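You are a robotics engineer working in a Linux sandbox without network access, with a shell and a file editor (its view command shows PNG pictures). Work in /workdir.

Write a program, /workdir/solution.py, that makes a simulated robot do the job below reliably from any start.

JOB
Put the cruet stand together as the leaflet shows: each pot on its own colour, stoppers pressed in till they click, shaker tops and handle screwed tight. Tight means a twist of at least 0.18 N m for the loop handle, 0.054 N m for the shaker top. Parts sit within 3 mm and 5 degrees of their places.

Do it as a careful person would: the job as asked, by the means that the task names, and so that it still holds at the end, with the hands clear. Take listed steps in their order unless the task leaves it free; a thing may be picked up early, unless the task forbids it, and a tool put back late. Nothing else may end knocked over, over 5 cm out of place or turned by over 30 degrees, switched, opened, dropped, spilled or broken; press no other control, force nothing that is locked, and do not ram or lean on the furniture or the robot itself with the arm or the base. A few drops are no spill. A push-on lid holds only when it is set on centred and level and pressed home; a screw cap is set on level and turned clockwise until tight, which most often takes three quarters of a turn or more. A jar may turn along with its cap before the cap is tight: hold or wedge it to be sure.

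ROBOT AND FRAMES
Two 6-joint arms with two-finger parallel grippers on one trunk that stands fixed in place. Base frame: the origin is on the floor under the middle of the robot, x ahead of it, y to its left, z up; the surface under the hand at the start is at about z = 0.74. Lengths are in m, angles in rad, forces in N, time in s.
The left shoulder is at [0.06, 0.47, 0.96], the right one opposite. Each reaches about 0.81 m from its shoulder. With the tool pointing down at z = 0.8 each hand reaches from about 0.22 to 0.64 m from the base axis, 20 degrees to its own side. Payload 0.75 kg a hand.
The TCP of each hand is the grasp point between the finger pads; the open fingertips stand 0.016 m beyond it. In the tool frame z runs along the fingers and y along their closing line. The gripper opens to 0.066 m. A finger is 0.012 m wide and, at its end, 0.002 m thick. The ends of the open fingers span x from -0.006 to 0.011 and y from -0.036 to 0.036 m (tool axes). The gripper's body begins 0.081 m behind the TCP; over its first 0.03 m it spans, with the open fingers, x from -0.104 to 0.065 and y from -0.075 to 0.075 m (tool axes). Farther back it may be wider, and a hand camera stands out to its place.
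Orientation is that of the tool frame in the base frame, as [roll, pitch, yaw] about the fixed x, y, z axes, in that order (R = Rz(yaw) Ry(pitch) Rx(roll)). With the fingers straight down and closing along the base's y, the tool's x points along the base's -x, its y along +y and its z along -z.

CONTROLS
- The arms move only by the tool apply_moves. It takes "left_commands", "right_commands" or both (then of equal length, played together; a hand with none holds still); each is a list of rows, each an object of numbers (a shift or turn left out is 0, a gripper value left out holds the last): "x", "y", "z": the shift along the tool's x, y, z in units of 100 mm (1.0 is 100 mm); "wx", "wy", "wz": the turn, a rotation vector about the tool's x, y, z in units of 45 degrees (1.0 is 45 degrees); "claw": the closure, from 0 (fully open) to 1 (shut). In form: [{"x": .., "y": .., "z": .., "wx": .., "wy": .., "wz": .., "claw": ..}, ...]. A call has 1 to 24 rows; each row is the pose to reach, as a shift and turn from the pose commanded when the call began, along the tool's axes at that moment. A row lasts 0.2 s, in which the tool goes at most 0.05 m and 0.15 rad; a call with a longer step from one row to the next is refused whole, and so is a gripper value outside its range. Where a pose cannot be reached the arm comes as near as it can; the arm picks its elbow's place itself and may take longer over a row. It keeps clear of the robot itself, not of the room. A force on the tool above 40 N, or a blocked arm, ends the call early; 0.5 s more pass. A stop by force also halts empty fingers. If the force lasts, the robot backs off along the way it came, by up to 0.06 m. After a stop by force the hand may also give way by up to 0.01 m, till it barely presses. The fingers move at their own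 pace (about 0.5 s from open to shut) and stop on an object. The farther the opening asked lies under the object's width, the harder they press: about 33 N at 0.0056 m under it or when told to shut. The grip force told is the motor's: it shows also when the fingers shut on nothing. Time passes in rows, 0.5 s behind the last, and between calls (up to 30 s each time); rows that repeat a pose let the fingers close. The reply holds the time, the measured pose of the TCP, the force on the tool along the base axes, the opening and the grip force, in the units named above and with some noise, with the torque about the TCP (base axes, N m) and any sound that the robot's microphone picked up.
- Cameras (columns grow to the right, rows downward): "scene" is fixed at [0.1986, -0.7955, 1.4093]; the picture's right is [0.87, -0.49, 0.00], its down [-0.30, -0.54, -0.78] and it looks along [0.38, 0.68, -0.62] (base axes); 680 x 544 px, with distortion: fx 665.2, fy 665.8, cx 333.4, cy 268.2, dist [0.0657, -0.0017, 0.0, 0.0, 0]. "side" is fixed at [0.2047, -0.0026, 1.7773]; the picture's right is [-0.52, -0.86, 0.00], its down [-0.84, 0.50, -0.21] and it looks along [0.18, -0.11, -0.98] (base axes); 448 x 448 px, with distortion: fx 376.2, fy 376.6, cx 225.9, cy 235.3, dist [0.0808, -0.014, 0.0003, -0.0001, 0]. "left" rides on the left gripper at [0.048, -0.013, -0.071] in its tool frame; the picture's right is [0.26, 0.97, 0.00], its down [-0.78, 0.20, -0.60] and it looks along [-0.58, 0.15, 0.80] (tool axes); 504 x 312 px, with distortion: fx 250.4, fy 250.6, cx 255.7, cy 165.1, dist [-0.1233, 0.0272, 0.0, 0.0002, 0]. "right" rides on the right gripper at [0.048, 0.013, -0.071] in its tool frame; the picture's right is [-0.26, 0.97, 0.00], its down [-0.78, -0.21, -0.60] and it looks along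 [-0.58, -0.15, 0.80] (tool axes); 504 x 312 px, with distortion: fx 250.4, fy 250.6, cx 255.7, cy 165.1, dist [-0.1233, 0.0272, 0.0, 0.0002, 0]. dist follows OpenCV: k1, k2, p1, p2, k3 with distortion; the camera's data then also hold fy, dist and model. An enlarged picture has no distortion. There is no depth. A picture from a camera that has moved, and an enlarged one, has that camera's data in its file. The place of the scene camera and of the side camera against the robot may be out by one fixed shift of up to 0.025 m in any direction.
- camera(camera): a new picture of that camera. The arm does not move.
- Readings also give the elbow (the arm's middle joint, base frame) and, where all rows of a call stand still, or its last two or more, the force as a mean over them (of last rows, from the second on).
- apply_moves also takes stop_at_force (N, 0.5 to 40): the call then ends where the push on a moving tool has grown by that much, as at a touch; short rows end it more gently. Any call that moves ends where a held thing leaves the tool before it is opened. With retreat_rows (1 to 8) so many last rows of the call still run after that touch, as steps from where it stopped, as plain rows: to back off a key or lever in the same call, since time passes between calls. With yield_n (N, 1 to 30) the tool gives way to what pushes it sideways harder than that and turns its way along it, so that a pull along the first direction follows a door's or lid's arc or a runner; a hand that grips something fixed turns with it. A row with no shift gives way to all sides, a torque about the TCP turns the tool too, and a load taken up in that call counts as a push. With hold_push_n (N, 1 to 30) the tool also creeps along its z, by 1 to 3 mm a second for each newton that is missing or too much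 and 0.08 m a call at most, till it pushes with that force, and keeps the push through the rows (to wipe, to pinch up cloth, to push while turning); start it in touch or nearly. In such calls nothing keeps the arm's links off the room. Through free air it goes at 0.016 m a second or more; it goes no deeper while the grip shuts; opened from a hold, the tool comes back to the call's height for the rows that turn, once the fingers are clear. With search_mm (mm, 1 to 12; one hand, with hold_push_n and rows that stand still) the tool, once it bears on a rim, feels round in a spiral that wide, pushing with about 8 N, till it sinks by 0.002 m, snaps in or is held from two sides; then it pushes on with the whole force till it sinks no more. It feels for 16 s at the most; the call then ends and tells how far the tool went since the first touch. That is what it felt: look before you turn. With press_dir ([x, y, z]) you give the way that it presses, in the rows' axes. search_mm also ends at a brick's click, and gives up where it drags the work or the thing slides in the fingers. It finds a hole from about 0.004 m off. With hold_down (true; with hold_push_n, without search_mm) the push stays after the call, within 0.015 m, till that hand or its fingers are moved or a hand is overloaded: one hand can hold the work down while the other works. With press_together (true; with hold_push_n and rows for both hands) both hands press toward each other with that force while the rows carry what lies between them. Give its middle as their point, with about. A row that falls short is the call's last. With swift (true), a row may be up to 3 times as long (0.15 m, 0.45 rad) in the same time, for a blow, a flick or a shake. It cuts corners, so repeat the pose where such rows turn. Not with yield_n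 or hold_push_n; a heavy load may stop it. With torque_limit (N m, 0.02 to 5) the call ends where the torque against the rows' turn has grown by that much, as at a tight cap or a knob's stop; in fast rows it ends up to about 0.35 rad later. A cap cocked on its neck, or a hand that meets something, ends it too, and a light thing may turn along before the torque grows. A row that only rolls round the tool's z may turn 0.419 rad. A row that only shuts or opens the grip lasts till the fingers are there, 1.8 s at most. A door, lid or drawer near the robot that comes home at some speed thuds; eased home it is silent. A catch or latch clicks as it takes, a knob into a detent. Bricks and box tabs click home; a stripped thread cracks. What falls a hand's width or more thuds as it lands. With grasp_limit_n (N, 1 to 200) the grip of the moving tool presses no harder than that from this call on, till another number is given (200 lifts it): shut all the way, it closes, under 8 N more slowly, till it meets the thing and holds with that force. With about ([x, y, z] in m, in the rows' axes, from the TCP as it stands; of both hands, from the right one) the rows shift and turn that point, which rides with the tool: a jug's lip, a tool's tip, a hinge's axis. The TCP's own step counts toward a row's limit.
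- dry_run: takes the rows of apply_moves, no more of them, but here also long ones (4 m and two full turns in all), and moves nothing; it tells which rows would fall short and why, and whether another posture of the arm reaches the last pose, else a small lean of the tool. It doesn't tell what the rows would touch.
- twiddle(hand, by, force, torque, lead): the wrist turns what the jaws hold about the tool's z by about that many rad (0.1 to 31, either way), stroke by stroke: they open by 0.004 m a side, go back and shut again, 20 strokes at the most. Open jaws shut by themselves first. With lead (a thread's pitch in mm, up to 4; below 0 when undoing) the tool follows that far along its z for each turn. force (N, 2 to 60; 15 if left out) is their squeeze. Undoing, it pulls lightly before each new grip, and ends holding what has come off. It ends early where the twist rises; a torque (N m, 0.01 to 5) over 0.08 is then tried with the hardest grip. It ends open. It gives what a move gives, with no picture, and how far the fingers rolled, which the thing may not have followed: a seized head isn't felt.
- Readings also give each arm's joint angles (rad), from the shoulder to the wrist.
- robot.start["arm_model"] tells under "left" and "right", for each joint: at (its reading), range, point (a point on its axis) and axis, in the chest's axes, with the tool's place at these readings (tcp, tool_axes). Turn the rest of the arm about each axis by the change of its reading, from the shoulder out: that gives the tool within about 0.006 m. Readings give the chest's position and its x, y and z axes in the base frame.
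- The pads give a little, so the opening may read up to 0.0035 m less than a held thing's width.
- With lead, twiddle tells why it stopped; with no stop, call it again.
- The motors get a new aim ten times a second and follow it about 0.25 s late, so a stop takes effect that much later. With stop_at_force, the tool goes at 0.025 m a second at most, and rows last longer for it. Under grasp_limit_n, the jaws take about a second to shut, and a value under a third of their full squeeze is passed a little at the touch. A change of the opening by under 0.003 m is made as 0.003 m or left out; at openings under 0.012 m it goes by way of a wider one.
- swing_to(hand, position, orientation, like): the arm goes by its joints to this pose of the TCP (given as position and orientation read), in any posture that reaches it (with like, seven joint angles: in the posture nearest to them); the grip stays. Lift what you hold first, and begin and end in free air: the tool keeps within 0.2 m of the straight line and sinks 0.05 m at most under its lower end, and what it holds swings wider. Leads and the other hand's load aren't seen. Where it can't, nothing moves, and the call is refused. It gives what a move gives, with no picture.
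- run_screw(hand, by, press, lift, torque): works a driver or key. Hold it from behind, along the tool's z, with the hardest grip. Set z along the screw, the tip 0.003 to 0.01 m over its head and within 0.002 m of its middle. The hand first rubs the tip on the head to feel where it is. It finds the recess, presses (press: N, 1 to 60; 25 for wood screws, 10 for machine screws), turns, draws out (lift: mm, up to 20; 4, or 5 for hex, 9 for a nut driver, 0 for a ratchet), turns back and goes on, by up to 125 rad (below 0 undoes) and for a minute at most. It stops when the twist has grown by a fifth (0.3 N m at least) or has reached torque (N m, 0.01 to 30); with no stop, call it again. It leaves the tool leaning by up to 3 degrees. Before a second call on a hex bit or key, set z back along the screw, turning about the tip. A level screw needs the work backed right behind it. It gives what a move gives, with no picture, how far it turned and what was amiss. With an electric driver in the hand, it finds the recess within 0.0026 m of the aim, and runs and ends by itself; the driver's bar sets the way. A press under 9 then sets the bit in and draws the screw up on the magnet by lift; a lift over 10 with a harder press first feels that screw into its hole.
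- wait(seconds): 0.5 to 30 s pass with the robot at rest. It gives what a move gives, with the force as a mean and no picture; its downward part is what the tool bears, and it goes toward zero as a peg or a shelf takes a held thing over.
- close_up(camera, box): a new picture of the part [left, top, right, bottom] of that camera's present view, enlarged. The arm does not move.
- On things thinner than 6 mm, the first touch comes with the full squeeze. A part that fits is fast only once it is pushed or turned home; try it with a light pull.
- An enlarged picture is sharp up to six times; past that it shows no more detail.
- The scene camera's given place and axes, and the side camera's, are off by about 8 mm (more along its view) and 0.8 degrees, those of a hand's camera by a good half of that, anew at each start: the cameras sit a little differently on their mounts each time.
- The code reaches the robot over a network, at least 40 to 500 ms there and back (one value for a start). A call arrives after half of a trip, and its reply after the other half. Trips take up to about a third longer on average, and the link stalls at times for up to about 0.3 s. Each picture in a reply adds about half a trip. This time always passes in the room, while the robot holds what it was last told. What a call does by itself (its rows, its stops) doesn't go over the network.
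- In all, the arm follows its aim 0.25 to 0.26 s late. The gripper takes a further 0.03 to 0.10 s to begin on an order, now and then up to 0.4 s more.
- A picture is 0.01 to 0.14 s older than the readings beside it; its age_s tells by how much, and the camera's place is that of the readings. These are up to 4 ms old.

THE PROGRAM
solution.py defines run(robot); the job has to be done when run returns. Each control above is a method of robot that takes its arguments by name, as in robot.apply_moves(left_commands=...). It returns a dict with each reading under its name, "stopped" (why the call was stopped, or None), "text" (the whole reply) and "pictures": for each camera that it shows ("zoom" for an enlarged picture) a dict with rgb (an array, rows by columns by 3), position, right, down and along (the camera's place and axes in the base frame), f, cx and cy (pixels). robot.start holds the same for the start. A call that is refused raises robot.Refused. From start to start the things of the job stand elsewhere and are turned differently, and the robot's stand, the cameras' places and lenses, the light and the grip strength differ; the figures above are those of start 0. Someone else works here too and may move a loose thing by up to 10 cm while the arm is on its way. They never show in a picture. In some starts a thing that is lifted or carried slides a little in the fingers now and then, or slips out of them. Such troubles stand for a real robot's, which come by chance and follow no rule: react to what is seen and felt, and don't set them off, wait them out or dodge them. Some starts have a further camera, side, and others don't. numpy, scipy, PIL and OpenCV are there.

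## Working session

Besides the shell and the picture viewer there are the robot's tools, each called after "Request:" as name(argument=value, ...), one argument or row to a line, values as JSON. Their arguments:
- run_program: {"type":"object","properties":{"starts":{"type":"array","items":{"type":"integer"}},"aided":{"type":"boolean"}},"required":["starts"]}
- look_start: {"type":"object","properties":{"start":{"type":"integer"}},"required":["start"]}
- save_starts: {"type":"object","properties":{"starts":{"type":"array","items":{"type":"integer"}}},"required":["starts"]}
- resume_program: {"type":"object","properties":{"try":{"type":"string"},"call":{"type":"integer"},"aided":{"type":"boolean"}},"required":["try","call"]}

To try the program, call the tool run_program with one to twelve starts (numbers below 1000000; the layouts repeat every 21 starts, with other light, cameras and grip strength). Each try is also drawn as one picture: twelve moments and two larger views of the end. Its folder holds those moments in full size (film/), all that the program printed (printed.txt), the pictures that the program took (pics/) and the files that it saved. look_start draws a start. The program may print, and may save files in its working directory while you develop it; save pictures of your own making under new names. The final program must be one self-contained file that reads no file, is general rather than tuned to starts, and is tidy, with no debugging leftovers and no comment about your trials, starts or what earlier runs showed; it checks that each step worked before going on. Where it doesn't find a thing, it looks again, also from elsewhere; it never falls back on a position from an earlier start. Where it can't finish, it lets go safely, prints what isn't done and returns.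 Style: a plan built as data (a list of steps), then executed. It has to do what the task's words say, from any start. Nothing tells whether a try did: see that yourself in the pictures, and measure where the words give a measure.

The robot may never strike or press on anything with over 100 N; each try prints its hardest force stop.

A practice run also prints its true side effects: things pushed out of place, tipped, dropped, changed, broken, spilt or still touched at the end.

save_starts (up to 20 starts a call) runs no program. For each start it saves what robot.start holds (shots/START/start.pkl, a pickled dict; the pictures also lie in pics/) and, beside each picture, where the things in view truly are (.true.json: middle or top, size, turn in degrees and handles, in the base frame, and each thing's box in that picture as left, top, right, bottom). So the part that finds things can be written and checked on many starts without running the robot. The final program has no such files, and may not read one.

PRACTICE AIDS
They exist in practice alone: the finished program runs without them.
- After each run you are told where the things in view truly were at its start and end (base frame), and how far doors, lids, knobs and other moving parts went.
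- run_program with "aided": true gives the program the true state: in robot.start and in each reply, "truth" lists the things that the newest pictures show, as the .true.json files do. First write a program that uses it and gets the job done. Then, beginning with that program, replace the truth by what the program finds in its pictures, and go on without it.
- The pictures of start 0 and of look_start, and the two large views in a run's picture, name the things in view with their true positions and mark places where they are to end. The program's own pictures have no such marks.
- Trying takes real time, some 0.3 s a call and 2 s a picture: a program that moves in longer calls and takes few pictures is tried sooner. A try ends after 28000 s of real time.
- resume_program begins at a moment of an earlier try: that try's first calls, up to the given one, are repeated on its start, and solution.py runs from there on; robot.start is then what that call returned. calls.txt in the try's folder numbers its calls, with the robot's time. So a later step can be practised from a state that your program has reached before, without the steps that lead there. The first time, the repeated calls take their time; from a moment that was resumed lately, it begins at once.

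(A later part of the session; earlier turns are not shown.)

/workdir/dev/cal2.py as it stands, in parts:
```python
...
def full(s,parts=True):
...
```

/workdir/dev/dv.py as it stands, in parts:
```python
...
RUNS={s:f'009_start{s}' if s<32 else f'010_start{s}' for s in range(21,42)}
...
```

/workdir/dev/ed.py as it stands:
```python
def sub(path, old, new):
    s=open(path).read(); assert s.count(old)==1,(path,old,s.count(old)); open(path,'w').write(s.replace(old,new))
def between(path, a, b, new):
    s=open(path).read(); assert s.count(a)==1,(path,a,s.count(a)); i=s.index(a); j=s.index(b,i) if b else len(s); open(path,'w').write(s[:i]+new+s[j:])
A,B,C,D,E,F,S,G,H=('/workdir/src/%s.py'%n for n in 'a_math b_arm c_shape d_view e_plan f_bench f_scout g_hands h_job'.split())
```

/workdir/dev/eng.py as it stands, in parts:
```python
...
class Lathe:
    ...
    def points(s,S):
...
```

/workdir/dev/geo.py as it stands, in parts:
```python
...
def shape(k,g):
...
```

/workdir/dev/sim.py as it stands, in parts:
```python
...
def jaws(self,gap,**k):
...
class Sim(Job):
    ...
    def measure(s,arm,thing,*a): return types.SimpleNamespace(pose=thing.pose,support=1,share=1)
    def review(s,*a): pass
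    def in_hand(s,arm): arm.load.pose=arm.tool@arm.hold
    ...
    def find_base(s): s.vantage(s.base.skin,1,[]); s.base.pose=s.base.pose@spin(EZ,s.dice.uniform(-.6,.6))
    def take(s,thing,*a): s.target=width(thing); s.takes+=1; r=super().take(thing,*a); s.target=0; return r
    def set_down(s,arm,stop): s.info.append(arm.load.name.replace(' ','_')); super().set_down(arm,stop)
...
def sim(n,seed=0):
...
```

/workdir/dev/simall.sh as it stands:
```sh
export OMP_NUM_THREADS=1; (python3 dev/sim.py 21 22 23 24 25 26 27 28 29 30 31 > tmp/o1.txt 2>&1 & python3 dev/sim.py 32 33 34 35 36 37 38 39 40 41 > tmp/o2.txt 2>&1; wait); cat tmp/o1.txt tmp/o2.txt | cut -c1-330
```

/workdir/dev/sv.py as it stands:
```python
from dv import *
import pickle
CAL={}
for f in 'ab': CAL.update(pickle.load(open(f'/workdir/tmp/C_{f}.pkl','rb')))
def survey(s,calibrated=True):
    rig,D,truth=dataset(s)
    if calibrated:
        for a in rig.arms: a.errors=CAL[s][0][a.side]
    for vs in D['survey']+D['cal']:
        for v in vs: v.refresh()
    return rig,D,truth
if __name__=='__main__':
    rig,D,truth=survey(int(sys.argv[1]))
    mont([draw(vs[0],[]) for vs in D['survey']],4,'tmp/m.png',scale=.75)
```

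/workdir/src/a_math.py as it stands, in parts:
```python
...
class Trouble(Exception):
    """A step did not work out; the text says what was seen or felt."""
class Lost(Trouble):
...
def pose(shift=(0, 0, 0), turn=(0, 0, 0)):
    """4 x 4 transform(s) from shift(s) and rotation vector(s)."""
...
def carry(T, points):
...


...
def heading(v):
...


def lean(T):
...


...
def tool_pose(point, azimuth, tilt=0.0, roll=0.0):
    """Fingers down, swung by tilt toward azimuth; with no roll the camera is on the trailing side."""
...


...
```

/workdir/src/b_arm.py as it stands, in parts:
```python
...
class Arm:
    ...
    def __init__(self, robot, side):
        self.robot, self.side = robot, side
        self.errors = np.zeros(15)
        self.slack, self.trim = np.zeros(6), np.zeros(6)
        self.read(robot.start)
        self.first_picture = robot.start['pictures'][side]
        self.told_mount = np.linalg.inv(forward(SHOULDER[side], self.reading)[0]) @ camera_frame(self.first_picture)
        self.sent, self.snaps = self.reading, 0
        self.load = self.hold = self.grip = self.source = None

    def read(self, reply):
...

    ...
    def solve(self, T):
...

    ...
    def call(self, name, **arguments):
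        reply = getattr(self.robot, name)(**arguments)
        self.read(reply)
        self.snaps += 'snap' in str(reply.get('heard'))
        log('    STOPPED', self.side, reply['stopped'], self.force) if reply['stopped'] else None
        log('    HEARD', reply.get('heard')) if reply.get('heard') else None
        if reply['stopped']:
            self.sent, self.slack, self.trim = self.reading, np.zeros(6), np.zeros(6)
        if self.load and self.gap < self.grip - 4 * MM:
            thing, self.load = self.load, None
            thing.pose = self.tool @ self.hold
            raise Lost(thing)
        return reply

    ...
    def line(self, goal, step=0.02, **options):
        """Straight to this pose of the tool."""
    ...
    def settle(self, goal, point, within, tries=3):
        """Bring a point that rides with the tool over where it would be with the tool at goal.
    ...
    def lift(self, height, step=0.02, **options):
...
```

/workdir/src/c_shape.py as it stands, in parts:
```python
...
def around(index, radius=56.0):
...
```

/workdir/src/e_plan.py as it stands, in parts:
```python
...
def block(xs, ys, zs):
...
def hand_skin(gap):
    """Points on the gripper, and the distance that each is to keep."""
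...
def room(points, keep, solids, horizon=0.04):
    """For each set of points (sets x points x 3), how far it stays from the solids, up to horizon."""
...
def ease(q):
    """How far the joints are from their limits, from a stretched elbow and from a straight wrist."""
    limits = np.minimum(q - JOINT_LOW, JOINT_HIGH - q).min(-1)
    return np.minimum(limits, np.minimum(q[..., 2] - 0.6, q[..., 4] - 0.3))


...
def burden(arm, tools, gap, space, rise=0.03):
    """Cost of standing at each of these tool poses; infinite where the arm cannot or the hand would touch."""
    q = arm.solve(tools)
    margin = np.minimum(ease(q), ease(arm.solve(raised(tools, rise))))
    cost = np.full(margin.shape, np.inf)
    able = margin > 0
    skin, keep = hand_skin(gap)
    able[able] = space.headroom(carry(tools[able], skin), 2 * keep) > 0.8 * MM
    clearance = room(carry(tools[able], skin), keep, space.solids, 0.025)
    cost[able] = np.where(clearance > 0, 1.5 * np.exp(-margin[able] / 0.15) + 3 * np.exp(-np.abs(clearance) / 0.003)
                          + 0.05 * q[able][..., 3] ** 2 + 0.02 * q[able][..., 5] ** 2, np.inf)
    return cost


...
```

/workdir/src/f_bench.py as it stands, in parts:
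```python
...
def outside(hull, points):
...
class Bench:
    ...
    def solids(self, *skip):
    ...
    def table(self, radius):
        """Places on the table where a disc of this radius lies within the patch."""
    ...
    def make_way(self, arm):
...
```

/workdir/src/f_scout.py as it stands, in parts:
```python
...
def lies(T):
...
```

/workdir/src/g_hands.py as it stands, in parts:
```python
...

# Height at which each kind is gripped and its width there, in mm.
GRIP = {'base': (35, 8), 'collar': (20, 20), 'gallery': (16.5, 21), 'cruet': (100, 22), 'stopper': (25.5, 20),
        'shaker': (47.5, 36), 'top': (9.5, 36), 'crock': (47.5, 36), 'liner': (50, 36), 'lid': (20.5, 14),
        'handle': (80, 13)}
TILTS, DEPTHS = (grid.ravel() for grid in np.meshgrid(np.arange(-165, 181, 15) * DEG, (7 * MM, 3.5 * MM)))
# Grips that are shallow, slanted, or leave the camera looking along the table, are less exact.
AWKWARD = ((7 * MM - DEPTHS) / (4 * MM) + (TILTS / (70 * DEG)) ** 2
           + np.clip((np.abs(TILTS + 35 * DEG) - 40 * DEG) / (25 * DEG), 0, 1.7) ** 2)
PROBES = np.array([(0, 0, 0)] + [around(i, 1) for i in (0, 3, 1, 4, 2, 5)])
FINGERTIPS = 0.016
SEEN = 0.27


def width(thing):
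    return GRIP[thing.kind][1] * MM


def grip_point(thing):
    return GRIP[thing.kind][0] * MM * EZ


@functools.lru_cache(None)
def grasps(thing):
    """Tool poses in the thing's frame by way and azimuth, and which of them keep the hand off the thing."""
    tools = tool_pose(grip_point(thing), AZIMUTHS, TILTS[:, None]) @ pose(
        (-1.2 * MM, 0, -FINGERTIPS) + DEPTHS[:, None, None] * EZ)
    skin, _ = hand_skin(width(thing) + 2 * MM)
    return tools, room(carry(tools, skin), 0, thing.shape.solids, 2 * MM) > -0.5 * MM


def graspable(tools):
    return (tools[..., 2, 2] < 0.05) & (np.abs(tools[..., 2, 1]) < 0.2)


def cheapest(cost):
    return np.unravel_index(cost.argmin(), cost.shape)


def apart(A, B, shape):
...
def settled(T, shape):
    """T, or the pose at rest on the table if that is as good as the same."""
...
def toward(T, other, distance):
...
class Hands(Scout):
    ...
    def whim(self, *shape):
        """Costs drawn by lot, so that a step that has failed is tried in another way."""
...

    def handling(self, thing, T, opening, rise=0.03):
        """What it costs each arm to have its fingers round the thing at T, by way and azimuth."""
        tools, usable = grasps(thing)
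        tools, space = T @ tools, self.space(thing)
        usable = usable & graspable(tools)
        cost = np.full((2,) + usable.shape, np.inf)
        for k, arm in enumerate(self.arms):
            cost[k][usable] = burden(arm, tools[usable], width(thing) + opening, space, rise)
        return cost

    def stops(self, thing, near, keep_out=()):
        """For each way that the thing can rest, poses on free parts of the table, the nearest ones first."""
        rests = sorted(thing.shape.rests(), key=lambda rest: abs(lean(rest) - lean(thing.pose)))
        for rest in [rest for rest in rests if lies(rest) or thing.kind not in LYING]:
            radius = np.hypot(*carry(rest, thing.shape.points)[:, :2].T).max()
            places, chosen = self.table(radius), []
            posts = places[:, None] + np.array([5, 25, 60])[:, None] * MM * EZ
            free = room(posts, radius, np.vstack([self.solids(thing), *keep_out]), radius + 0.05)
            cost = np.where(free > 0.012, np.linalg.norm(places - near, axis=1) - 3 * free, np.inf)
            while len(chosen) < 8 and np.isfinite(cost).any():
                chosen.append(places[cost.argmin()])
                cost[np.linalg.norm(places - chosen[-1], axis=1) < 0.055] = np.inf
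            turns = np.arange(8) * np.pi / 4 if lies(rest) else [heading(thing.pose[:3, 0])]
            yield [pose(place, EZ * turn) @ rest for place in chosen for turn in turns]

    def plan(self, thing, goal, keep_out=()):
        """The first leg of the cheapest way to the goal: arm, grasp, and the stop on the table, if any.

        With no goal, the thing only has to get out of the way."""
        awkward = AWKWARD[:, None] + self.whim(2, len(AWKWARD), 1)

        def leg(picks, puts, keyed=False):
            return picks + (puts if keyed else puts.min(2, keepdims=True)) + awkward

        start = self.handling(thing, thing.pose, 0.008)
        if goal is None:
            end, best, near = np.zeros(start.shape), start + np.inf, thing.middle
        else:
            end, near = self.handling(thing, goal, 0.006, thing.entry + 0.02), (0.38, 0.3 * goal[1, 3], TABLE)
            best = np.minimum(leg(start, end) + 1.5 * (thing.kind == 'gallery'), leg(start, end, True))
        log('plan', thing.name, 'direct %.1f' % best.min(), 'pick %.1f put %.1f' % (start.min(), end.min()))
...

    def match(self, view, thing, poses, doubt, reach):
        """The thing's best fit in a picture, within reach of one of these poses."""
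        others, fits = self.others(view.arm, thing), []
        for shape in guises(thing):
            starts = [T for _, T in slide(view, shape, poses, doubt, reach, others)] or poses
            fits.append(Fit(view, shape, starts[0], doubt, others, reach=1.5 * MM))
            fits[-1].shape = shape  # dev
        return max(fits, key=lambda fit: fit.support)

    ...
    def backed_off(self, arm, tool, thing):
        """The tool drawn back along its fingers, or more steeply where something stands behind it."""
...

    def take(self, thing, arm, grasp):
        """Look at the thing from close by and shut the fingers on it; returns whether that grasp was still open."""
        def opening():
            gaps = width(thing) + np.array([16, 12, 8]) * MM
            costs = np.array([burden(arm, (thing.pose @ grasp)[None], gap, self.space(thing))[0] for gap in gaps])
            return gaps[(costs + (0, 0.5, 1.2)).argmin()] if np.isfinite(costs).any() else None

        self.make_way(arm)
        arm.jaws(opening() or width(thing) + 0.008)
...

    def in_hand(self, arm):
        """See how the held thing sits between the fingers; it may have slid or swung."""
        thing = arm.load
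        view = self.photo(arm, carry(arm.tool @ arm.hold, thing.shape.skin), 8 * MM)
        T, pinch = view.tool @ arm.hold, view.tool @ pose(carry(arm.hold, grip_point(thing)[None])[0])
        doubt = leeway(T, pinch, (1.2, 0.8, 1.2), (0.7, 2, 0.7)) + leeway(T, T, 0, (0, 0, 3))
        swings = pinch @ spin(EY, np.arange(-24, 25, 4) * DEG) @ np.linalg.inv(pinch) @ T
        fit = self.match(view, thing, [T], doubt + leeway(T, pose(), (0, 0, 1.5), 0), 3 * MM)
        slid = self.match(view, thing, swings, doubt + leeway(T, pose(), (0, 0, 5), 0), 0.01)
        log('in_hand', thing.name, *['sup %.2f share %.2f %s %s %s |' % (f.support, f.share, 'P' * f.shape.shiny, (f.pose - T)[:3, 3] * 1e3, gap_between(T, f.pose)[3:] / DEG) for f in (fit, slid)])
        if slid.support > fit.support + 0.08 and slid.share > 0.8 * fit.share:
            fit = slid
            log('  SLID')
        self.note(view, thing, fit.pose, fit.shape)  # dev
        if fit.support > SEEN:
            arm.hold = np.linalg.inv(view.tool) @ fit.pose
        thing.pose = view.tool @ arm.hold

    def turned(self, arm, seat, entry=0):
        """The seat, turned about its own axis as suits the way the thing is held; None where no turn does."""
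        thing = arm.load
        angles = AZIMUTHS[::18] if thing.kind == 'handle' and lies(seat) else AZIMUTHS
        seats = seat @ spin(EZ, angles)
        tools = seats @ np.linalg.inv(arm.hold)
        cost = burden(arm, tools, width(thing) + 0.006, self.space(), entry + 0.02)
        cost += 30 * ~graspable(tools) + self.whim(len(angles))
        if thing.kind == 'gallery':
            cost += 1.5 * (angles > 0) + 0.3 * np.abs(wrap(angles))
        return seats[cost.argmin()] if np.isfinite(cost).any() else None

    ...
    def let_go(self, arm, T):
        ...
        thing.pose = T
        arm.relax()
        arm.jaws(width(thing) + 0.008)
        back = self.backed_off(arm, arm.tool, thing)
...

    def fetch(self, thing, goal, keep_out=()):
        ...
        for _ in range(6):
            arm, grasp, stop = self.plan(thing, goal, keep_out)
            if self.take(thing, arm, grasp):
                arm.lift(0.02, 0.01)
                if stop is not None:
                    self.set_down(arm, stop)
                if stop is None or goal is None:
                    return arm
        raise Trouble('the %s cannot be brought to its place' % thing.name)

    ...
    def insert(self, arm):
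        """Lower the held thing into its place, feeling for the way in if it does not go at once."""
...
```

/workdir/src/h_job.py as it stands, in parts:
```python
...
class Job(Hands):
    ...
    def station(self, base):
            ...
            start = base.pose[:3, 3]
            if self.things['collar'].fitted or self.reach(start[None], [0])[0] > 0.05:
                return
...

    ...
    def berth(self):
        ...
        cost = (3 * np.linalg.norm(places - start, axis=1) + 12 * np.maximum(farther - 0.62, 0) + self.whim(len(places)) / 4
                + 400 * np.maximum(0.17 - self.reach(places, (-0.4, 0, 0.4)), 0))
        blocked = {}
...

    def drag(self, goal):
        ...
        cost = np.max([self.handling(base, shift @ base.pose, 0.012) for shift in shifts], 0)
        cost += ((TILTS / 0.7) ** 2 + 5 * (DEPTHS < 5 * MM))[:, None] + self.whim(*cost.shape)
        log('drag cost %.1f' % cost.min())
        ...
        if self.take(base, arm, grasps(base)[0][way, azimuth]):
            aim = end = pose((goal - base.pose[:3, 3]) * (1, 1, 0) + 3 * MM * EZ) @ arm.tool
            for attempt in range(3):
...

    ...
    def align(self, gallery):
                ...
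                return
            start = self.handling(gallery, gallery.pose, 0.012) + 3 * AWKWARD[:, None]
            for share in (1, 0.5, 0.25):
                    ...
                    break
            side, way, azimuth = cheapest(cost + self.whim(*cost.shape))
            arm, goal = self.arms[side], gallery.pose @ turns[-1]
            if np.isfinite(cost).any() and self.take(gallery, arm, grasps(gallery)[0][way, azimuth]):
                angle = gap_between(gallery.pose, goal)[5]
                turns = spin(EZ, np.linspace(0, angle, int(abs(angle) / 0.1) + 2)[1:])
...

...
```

View /workdir/tmp/m.png

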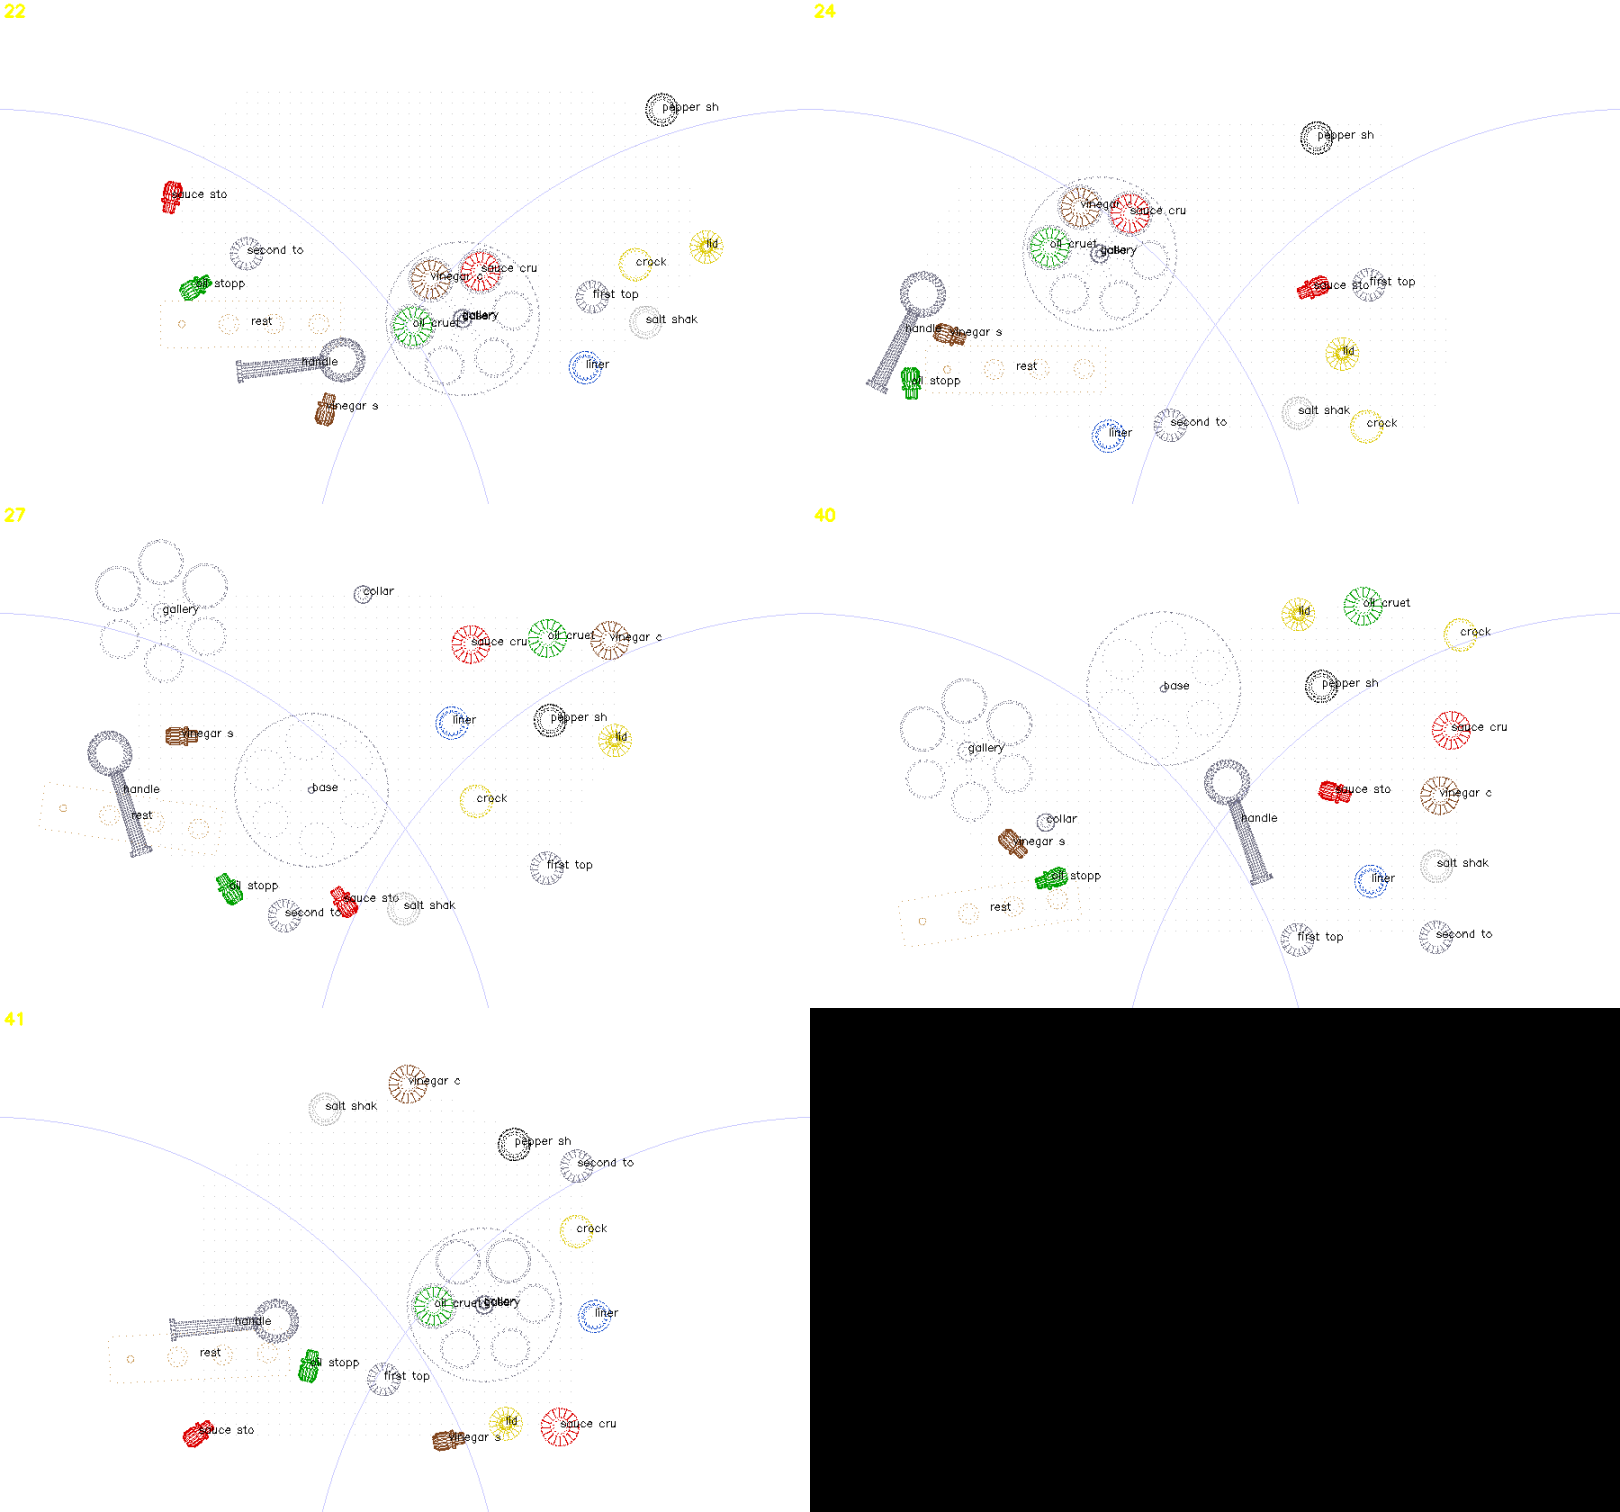

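```bash
cd /workdir && cat > dev/t9.py <<'E'
from sv import *; import xp,glob,json
def far(c): return min(np.hypot(c[0]-.06,c[1]-y) for y in (-.47,.47))
for s in range(21,42):
    L=rec.read(RUNS[s]); first={}; last={}; when={}
    for i,l in enumerate(L):
        for t in l[2].get('truth',[]):
            first.setdefault(t['name'],t)
            if t['name'] in last and np.linalg.norm(np.subtract(t['centre'],last[t['name']]['centre']))>.01: when[t['name']]=i
            last[t['name']]=t
    w=sorted(first.values(),key=lambda t:-far(t['centre']))[:3]
    print(s,*['%s %.3f'%(t['name'].replace(' ','_'),far(t['centre'])) for t in w],'| moved',*['%s %.3f->%.3f'%(n,far(first[n]['centre']),far(last[n]['centre'])) for n in when if 'top' not in n or 'stop' in n])
E
OMP_NUM_THREADS=1 python3 dev/t9.py
```

```text
21 cruet_base 0.685 pepper_shaker 0.655 sauce_cruet 0.653 | moved
22 ring_gallery 0.666 cruet_base 0.664 vinegar_cruet 0.609 | moved
23 salt_shaker 0.687 vinegar_cruet 0.637 spacer_collar 0.631 | moved
24 pepper_shaker 0.651 vinegar_cruet 0.636 cruet_base 0.590 | moved
25 sauce_cruet 0.733 oil_cruet 0.676 cruet_base 0.658 | moved
26 salt_shaker 0.698 oil_cruet 0.685 sauce_cruet 0.650 | moved
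27 spacer_collar 0.732 sauce_cruet 0.673 oil_cruet 0.633 | moved
28 sauce_cruet 0.728 cruet_base 0.658 ring_gallery 0.633 | moved
29 cruet_base 0.705 vinegar_cruet 0.679 sauce_cruet 0.657 | moved
30 pepper_shaker 0.736 mustard_liner 0.687 cruet_base 0.674 | moved
31 oil_cruet 0.702 mustard_lid 0.670 sauce_cruet 0.634 | moved
32 sauce_cruet 0.769 vinegar_cruet 0.767 oil_cruet 0.668 | moved
33 oil_cruet 0.702 mustard_liner 0.655 ring_gallery 0.610 | moved
34 vinegar_cruet 0.728 mustard_crock 0.716 sauce_cruet 0.681 | moved
35 vinegar_cruet 0.733 mustard_lid 0.703 oil_cruet 0.649 | moved
36 spacer_collar 0.690 mustard_liner 0.662 ring_gallery 0.599 | moved
37 mustard_liner 0.701 cruet_base 0.648 vinegar_cruet 0.607 | moved
38 oil_cruet 0.690 cruet_base 0.687 spacer_collar 0.683 | moved
39 oil_cruet 0.652 spacer_collar 0.643 mustard_liner 0.642 | moved
40 mustard_lid 0.689 oil_cruet 0.660 cruet_base 0.644 | moved
41 vinegar_cruet 0.770 salt_shaker 0.699 pepper_shaker 0.650 | moved
```

```bash
cd /workdir && python3 - <<'E'
import sys; sys.path.insert(0,'dev')
from ed import *
sub(E,"np.minimum(q[..., 2] - 0.6, q[..., 4] - 0.3))","np.minimum(q[..., 2] - 0.45, q[..., 4] - 0.2))")
sub(E,"1.5 * np.exp(-margin[able] / 0.15)","3 * np.exp(-margin[able] / 0.15)")
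sub(H,"[0])[0] > 0.05:","[0])[0] > 0.2:")
sub(H,"np.maximum(0.17 - self.reach","np.maximum(0.32 - self.reach")
between(G,"# Height at which each kind","def graspable(",'''# Height at which each kind is gripped and its width there, in mm.
GRIP = {'base': (35, 8), 'collar': (20, 20), 'gallery': (16.5, 21), 'cruet': (100, 22), 'stopper': (25.5, 20),
        'shaker': (47.5, 36), 'top': (9.5, 36), 'crock': (47.5, 36), 'liner': (50, 36), 'lid': (20.5, 14),
        'handle': (80, 13)}
PROBES = np.array([(0, 0, 0)] + [around(i, 1) for i in (0, 3, 1, 4, 2, 5)])
FINGERTIPS = 0.016
SEEN = 0.27
Grasp = collections.namedtuple('Grasp', 'arm tool point width')


def grip_point(thing):
    return GRIP[thing.kind][0] * MM * EZ


class Grasps:
    """The tool poses in which a kind can be gripped, in its own frame, by way and by azimuth round its axis."""

    def __init__(self, kind):
        tilts = np.arange(-170, 181, 10)
        ways = [(*GRIP[kind], tilt, 0, depth, True) for tilt in tilts for depth in (7, 3.5)]
        if kind == 'stopper':
            # One that lies close against something may still be got out by its plug, or end to end.
            ways += [(3.5, 12.7, tilt, 0, 6, False) for tilt in tilts if 55 < abs(tilt) < 125]
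            ways += [(17.5, 35, 90, roll, 6, False) for roll in (90, -90)]
        heights, widths, tilts, rolls, depths, self.final = (np.array(column) for column in zip(*ways))
        self.points, self.widths = heights[:, None] * MM * EZ, widths * MM
        self.tools = (tool_pose(self.points[:, None], AZIMUTHS, tilts[:, None] * DEG, rolls[:, None] * DEG)
                      @ pose((-1.2 * MM, 0, -FINGERTIPS) + depths[:, None, None] * MM * EZ))
        self.usable = np.array([room(carry(tools, hand_skin(width + 2 * MM)[0]), 0, SHAPES[kind].solids, 2 * MM) > -0.5 * MM
                                for tools, width in zip(self.tools, self.widths)])
        # Grips that are shallow, slanted, or leave the camera looking along the table, are less exact.
        self.awkward = ((7 - depths) / 4 + (tilts / 70) ** 2 + np.clip((np.abs(tilts + 35) - 40) / 25, 0, 1.7) ** 2)[:, None]


GRASPS = {kind: Grasps(kind) for kind in GRIP}


''')
between(G,"    def handling(self","    def match(self",'''    def handling(self, thing, T, opening, rise=0.03):
        """What it costs each arm to have its fingers round the thing at T, by way and azimuth."""
        grasps = GRASPS[thing.kind]
        tools, space = T @ grasps.tools, self.space(thing)
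        cost = np.full((2,) + grasps.usable.shape, np.inf)
        for width in set(grasps.widths):
            usable = grasps.usable & graspable(tools) & (grasps.widths == width)[:, None]
            for k, arm in enumerate(self.arms):
                cost[k][usable] = burden(arm, tools[usable], width + opening, space, rise)
        return cost

    def choose(self, thing, cost):
        grasps, (side, way, azimuth) = GRASPS[thing.kind], cheapest(cost)
        if np.isinf(cost.min()):
            raise Trouble('no hand can take the %s and move it as it has to be moved' % thing.name)
        return Grasp(self.arms[side], grasps.tools[way, azimuth], grasps.points[way], grasps.widths[way])

    def stops(self, thing, near, keep_out=()):
        """For each way that the thing can rest, poses on free parts of the table, the nearest ones first."""
        rests = sorted(thing.shape.rests(), key=lambda rest: abs(lean(rest) - lean(thing.pose)))
        for rest in [rest for rest in rests if lies(rest) or thing.kind not in LYING]:
            x, y, _ = np.abs(carry(rest, thing.shape.points)).T
            radius = y.max() if lies(rest) else np.hypot(x, y).max()
            turns = np.arange(8) * np.pi / 4 if lies(rest) else np.array([heading(thing.pose[:3, 0])])
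            places, chosen = self.table(radius), []
            frames = pose(places[:, None], turns[:, None] * EZ)
            posts = carry(frames, block(np.linspace(-1e3, 1e3, 4) * (x.max() - radius), (0,), (5, 25)))
            free = room(posts, radius, np.vstack([self.solids(thing), *keep_out]), radius + 0.05)
            free[outside(self.field, posts).max(-1) > -radius] = 0
            cost = np.where(free.max(1) > 0.012, np.linalg.norm(places - near, axis=1) - 3 * free.max(1), np.inf)
            while len(chosen) < 8 and np.isfinite(cost).any():
                chosen.append(cost.argmin())
                cost[np.linalg.norm(places - places[chosen[-1]], axis=1) < 0.055] = np.inf
            yield frames[chosen][free[chosen] > 0.012] @ rest

    def plan(self, thing, goal, keep_out=()):
        """The first leg of the cheapest way to the goal: its grasp, and the stop on the table, if any.

        With no goal, the thing only has to get out of the way."""
        grasps = GRASPS[thing.kind]
        awkward = grasps.awkward + self.whim(2, len(grasps.awkward), 1)

        def leg(picks, puts, keyed=False):
            return picks + (puts if keyed else puts.min(2, keepdims=True)) + awkward

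        start = self.handling(thing, thing.pose, 0.008)
        if goal is None:
            end, best, near = np.zeros(start.shape), start + np.inf, thing.middle
        else:
            end, near = self.handling(thing, goal, 0.006, thing.entry + 0.02), (0.38, 0.3 * goal[1, 3], TABLE)
            end[:, ~grasps.final] = np.inf
            best = np.minimum(leg(start, end) + 1.5 * (thing.kind == 'gallery'), leg(start, end, True))
        log('plan', thing.name, 'direct %.1f' % best.min(), 'pick %.1f put %.1f' % (start.min(), end.min()))
        stop = None
        if best.min() > 6.5 and np.isfinite(start).any() and np.isfinite(end).any():
            for stops in self.stops(thing, near, keep_out):
                for T in stops:
                    there = self.handling(thing, T, 0.012)
                    cost = leg(start, there, thing.kind == 'handle') + 3.5 + min(leg(there, end).min(), 20 + 5 * lean(T))
                    if cost.min() < best.min():
                        best, stop = cost, T
                if best.min() < 15:
                    break
            log('  staged %.1f' % best.min(), stop is not None and stop[:3, 3])
        return self.choose(thing, best), stop

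''')
between(G,"    def take(self","    def in_hand(self",'''    def take(self, thing, grasp):
        """Look at the thing from close by and shut the fingers on it; returns whether that grasp was still open."""
        def opening():
            gaps = grasp.width + np.array([16, 12, 8]) * MM
            costs = np.array([burden(arm, (thing.pose @ grasp.tool)[None], gap, self.space(thing))[0] for gap in gaps])
            return gaps[(costs + (0, 0.5, 1.2)).argmin()] if np.isfinite(costs).any() else None

        arm, lying = grasp.arm, lies(thing.pose)
        self.make_way(arm)
        arm.jaws(opening() or grasp.width + 0.008)
        self.go(arm, arm.solve(self.backed_off(arm, thing.pose @ grasp.tool, thing)))
        fit = self.measure(arm, thing, (3, 3, 1 if lying else 0.7), (2, 2, 6) if lying else (0.3, 0.3, 2), 8 * MM)
        if fit.support < SEEN:
            raise Lost(thing)
        thing.pose = settled(fit.pose, thing.shape)
        self.review(arm, thing.middle, thing)
        gap, tool = opening(), thing.pose @ grasp.tool
        if gap is None:
            log('  grasp closed')
            return False
        if abs(gap - arm.gap) > 3 * MM:
            arm.jaws(gap)
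        near = toward(tool, self.backed_off(arm, tool, thing), 0.016)
        arm.line(near)
        arm.settle(near, 0.01 * EZ, 2 * MM, 2)
        arm.line(tool, step=0.01)
        miss = (tool - arm.tool)[:3, 3]
        if np.linalg.norm(miss) < 6 * MM:
            miss = arm.settle(tool, 0.01 * EZ, 1.2 * MM, 2)
            arm.jaws(0)
        hold = np.linalg.inv(arm.tool) @ thing.pose
        point = carry(hold, grasp.point[None])[0]
        log('take', thing.name, arm.side, 'miss', miss * 1e3, 'gap %.1f of %.0f' % (arm.gap * 1e3, gap * 1e3), 'at', point * 1e3, 'tilt %.0f' % (180 - lean(grasp.tool) / DEG), 'q', (arm.q / DEG).round(), arm.force)
        if not -4 * MM < arm.gap - grasp.width < 2 * MM or np.linalg.norm(miss) > 4 * MM:
            arm.jaws(gap)
            arm.line(self.backed_off(arm, arm.tool, thing))
            raise Lost(thing)
        # The pads centre the thing between them and lay its axis along their faces.
        arm.hold = pose(point * (1, 0, 1), np.cross(hold[:3, 2], hold[:3, 2] * (1, 0, 1))) @ pose(-point) @ hold
        arm.load, arm.grasp, arm.source = thing, grasp, thing.pose
        return True

''')
sub(G,"view.tool @ pose(carry(arm.hold, grip_point(thing)[None])[0])","view.tool @ pose(carry(arm.hold, arm.grasp.point[None])[0])")
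sub(G,"burden(arm, tools, width(thing) + 0.006, self.space(), entry + 0.02)","burden(arm, tools, arm.grasp.width + 0.006, self.space(), entry + 0.02)")
sub(G,"arm.jaws(width(thing) + 0.008)","arm.jaws(arm.grasp.width + 0.008)")
sub(G,'''            arm, grasp, stop = self.plan(thing, goal, keep_out)
            if self.take(thing, arm, grasp):
                arm.lift(0.02, 0.01)
                if stop is not None:
                    self.set_down(arm, stop)
                if stop is None or goal is None:
                    return arm
''','''            grasp, stop = self.plan(thing, goal, keep_out)
            if self.take(thing, grasp):
                grasp.arm.lift(0.02, 0.01)
                if stop is not None:
                    self.set_down(grasp.arm, stop)
                if stop is None or goal is None:
                    return grasp.arm
''')
sub(B,"self.load = self.hold = self.grip = self.source = None","self.load = self.hold = self.grasp = self.source = None")
sub(B,"self.gap < self.grip - 4 * MM","self.gap < self.grasp.width - 5 * MM")
between(H,"        cost += ((TILTS / 0.7) ** 2","            aim = end = pose(",'''        grasp = self.choose(base, cost + 3 * GRASPS['base'].awkward + self.whim(*cost.shape))
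        log('drag cost %.1f' % cost.min())
        arm = grasp.arm
        if self.take(base, grasp):
''')
sub(H,"0.012) + 3 * AWKWARD[:, None]","0.012) + 3 * GRASPS['gallery'].awkward")
sub(H,'''            side, way, azimuth = cheapest(cost + self.whim(*cost.shape))
            arm, goal = self.arms[side], gallery.pose @ turns[-1]
            if np.isfinite(cost).any() and self.take(gallery, arm, grasps(gallery)[0][way, azimuth]):
''','''            grasp = self.choose(gallery, cost + self.whim(*cost.shape))
            arm, goal = grasp.arm, gallery.pose @ turns[-1]
            if self.take(gallery, grasp):
''')
sub('dev/sim.py',"def take(s,thing,*a): s.target=width(thing); s.takes+=1; r=super().take(thing,*a)","def take(s,thing,g): s.target=g.width; s.takes+=1; r=super().take(thing,g)")
E
bash dev/simall.sh
```

```text
21 19s takes 20 [ 0.45 -0.16] second_top DRAG19 gallery 80 80 295  
22 25s takes 22 [ 0.48 -0.14] oil_cruet crock DRAG14 oil_stopper sauce_stopper 105 105 295  
23 34s takes 21 [ 0.39 -0.09] crock DRAG11 sauce_stopper sauce_stopper sauce_stopper 110 110 295 ['there is no free way for the right arm', 'there is no free way for the right arm'] 
24 18s takes 11 [ 0.38 -0.04] sauce_stopper salt_shaker lid DRAG15 oil_stopper ['no hand can take the vinegar stopper and move it as it has to be moved', 'no hand can take the vinegar stopper and move it as it has to be moved', 'no hand can take the vinegar stopper and move it as it has to be moved', 'no hand can take the vinega
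25 18s takes 19 [ 0.43 -0.1 ] vinegar_stopper second_top DRAG14 110 110 290  
26 25s takes 19 [ 0.38 -0.04] second_top handle DRAG14 110 110 295  
27 5s takes 2 [0.43 0.1 ] vinegar_stopper DRAG11 ['no hand can take the collar and move it as it has to be moved', 'no hand can take the collar and move it as it has to be moved', 'no hand can take the collar and move it as it has to be moved', 'no hand can take the collar and move it as it has to be moved'] ('FAIL', ('fit', 'co
28 21s takes 18 [ 0.45 -0.12] collar DRAG14 105 105 295  
29 19s takes 20 [ 0.45 -0.11] collar salt_shaker DRAG17 110 110 295  
30 31s takes 25 [ 0.41 -0.08] oil_cruet sauce_cruet oil_stopper first_top crock lid DRAG28 110 second_top 110 crock 295  
31 24s takes 18 [ 0.39 -0.08] liner DRAG9 110 110 290  
32 19s takes 18 [0.5  0.25] DRAG7 sauce_cruet 110 110 295  
33 23s takes 20 [ 0.41 -0.1 ] pepper_shaker DRAG11 105 105 handle 295  
34 21s takes 19 [ 0.42 -0.09] oil_cruet vinegar_stopper DRAG17 110 110 295  
35 19s takes 19 [ 0.45 -0.12] sauce_stopper first_top DRAG12 110 110 295  
36 17s takes 17 [ 0.42 -0.09] DRAG7 105 105 295  
37 26s takes 22 [0.48 0.19] collar oil_stopper first_top DRAG15 vinegar_cruet 80 80 liner 290  
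38 20s takes 19 [ 0.43 -0.11] sauce_stopper liner DRAG18 110 110 290  
39 16s takes 17 [ 0.44 -0.11] DRAG6 105 105 295  
40 37s takes 24 [ 0.41 -0.11] sauce_stopper liner handle DRAG23 oil_stopper 110 110 290 ['no hand can take the gallery and move it as it has to be moved', 'no hand can take the gallery and move it as it has to be moved', 'no hand can take the gallery and move it as it has to be moved', 'there is no free way for the right arm', '
41 20s takes 18 [ 0.43 -0.1 ] liner lid DRAG14 110 110 ['no hand can take the handle and move it as it has to be moved', 'no hand can take the handle and move it as it has to be moved', 'no hand can take the handle and move it as it has to be moved', 'no hand can take the handle and move it as it has to be moved'] ('FAIL', ('fit
```

```bash
cd /workdir && wc -l src/* dev/*.py
```

```text
      0 src/__pycache__
    146 src/a_math.py
    180 src/b_arm.py
    175 src/c_shape.py
    349 src/d_view.py
    132 src/e_plan.py
    129 src/f_bench.py
    283 src/f_scout.py
    361 src/g_hands.py
    339 src/h_job.py
     17 dev/arm.py
     12 dev/at0.py
     16 dev/at1.py
     39 dev/base.py
    189 dev/c_shape_dims.py
     22 dev/cal1.py
     27 dev/cal2.py
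     11 dev/cal3.py
      8 dev/calls.py
     22 dev/col.py
      9 dev/cov.py
     16 dev/det0.py
     13 dev/det1.py
     34 dev/det2.py
      9 dev/det3.py
     29 dev/dim.py
     27 dev/dim2.py
     24 dev/dim3.py
     32 dev/dv.py
      5 dev/ed.py
     96 dev/eng.py
     11 dev/fing.py
     19 dev/fing2.py
     48 dev/fitgeo.py
     23 dev/fits.py
     62 dev/geo.py
     43 dev/handcal.py
     70 dev/hc2.py
     41 dev/kin.py
     14 dev/lay.py
      6 dev/lay2.py
     12 dev/mont.py
     16 dev/mv.py
     17 dev/play.py
     31 dev/rec.py
     18 dev/show.py
     43 dev/sim.py
     12 dev/simplot.py
     11 dev/st.py
      8 dev/st2.py
      8 dev/stiff.py
     24 dev/stiff2.py
     11 dev/still.py
     14 dev/sv.py
      5 dev/t0.py
      8 dev/t1.py
     15 dev/t2.py
     13 dev/t3.py
      7 dev/t4.py
     19 dev/t5.py
     17 dev/t6.py
      9 dev/t7.py
      9 dev/t8.py
     11 dev/t9.py
      3 dev/v1.py
     10 dev/v2.py
     16 dev/v3.py
      6 dev/view.py
    111 dev/xp.py
     11 dev/zb.py
   3583 totalwc: src/__pycache__: Is a directory
```

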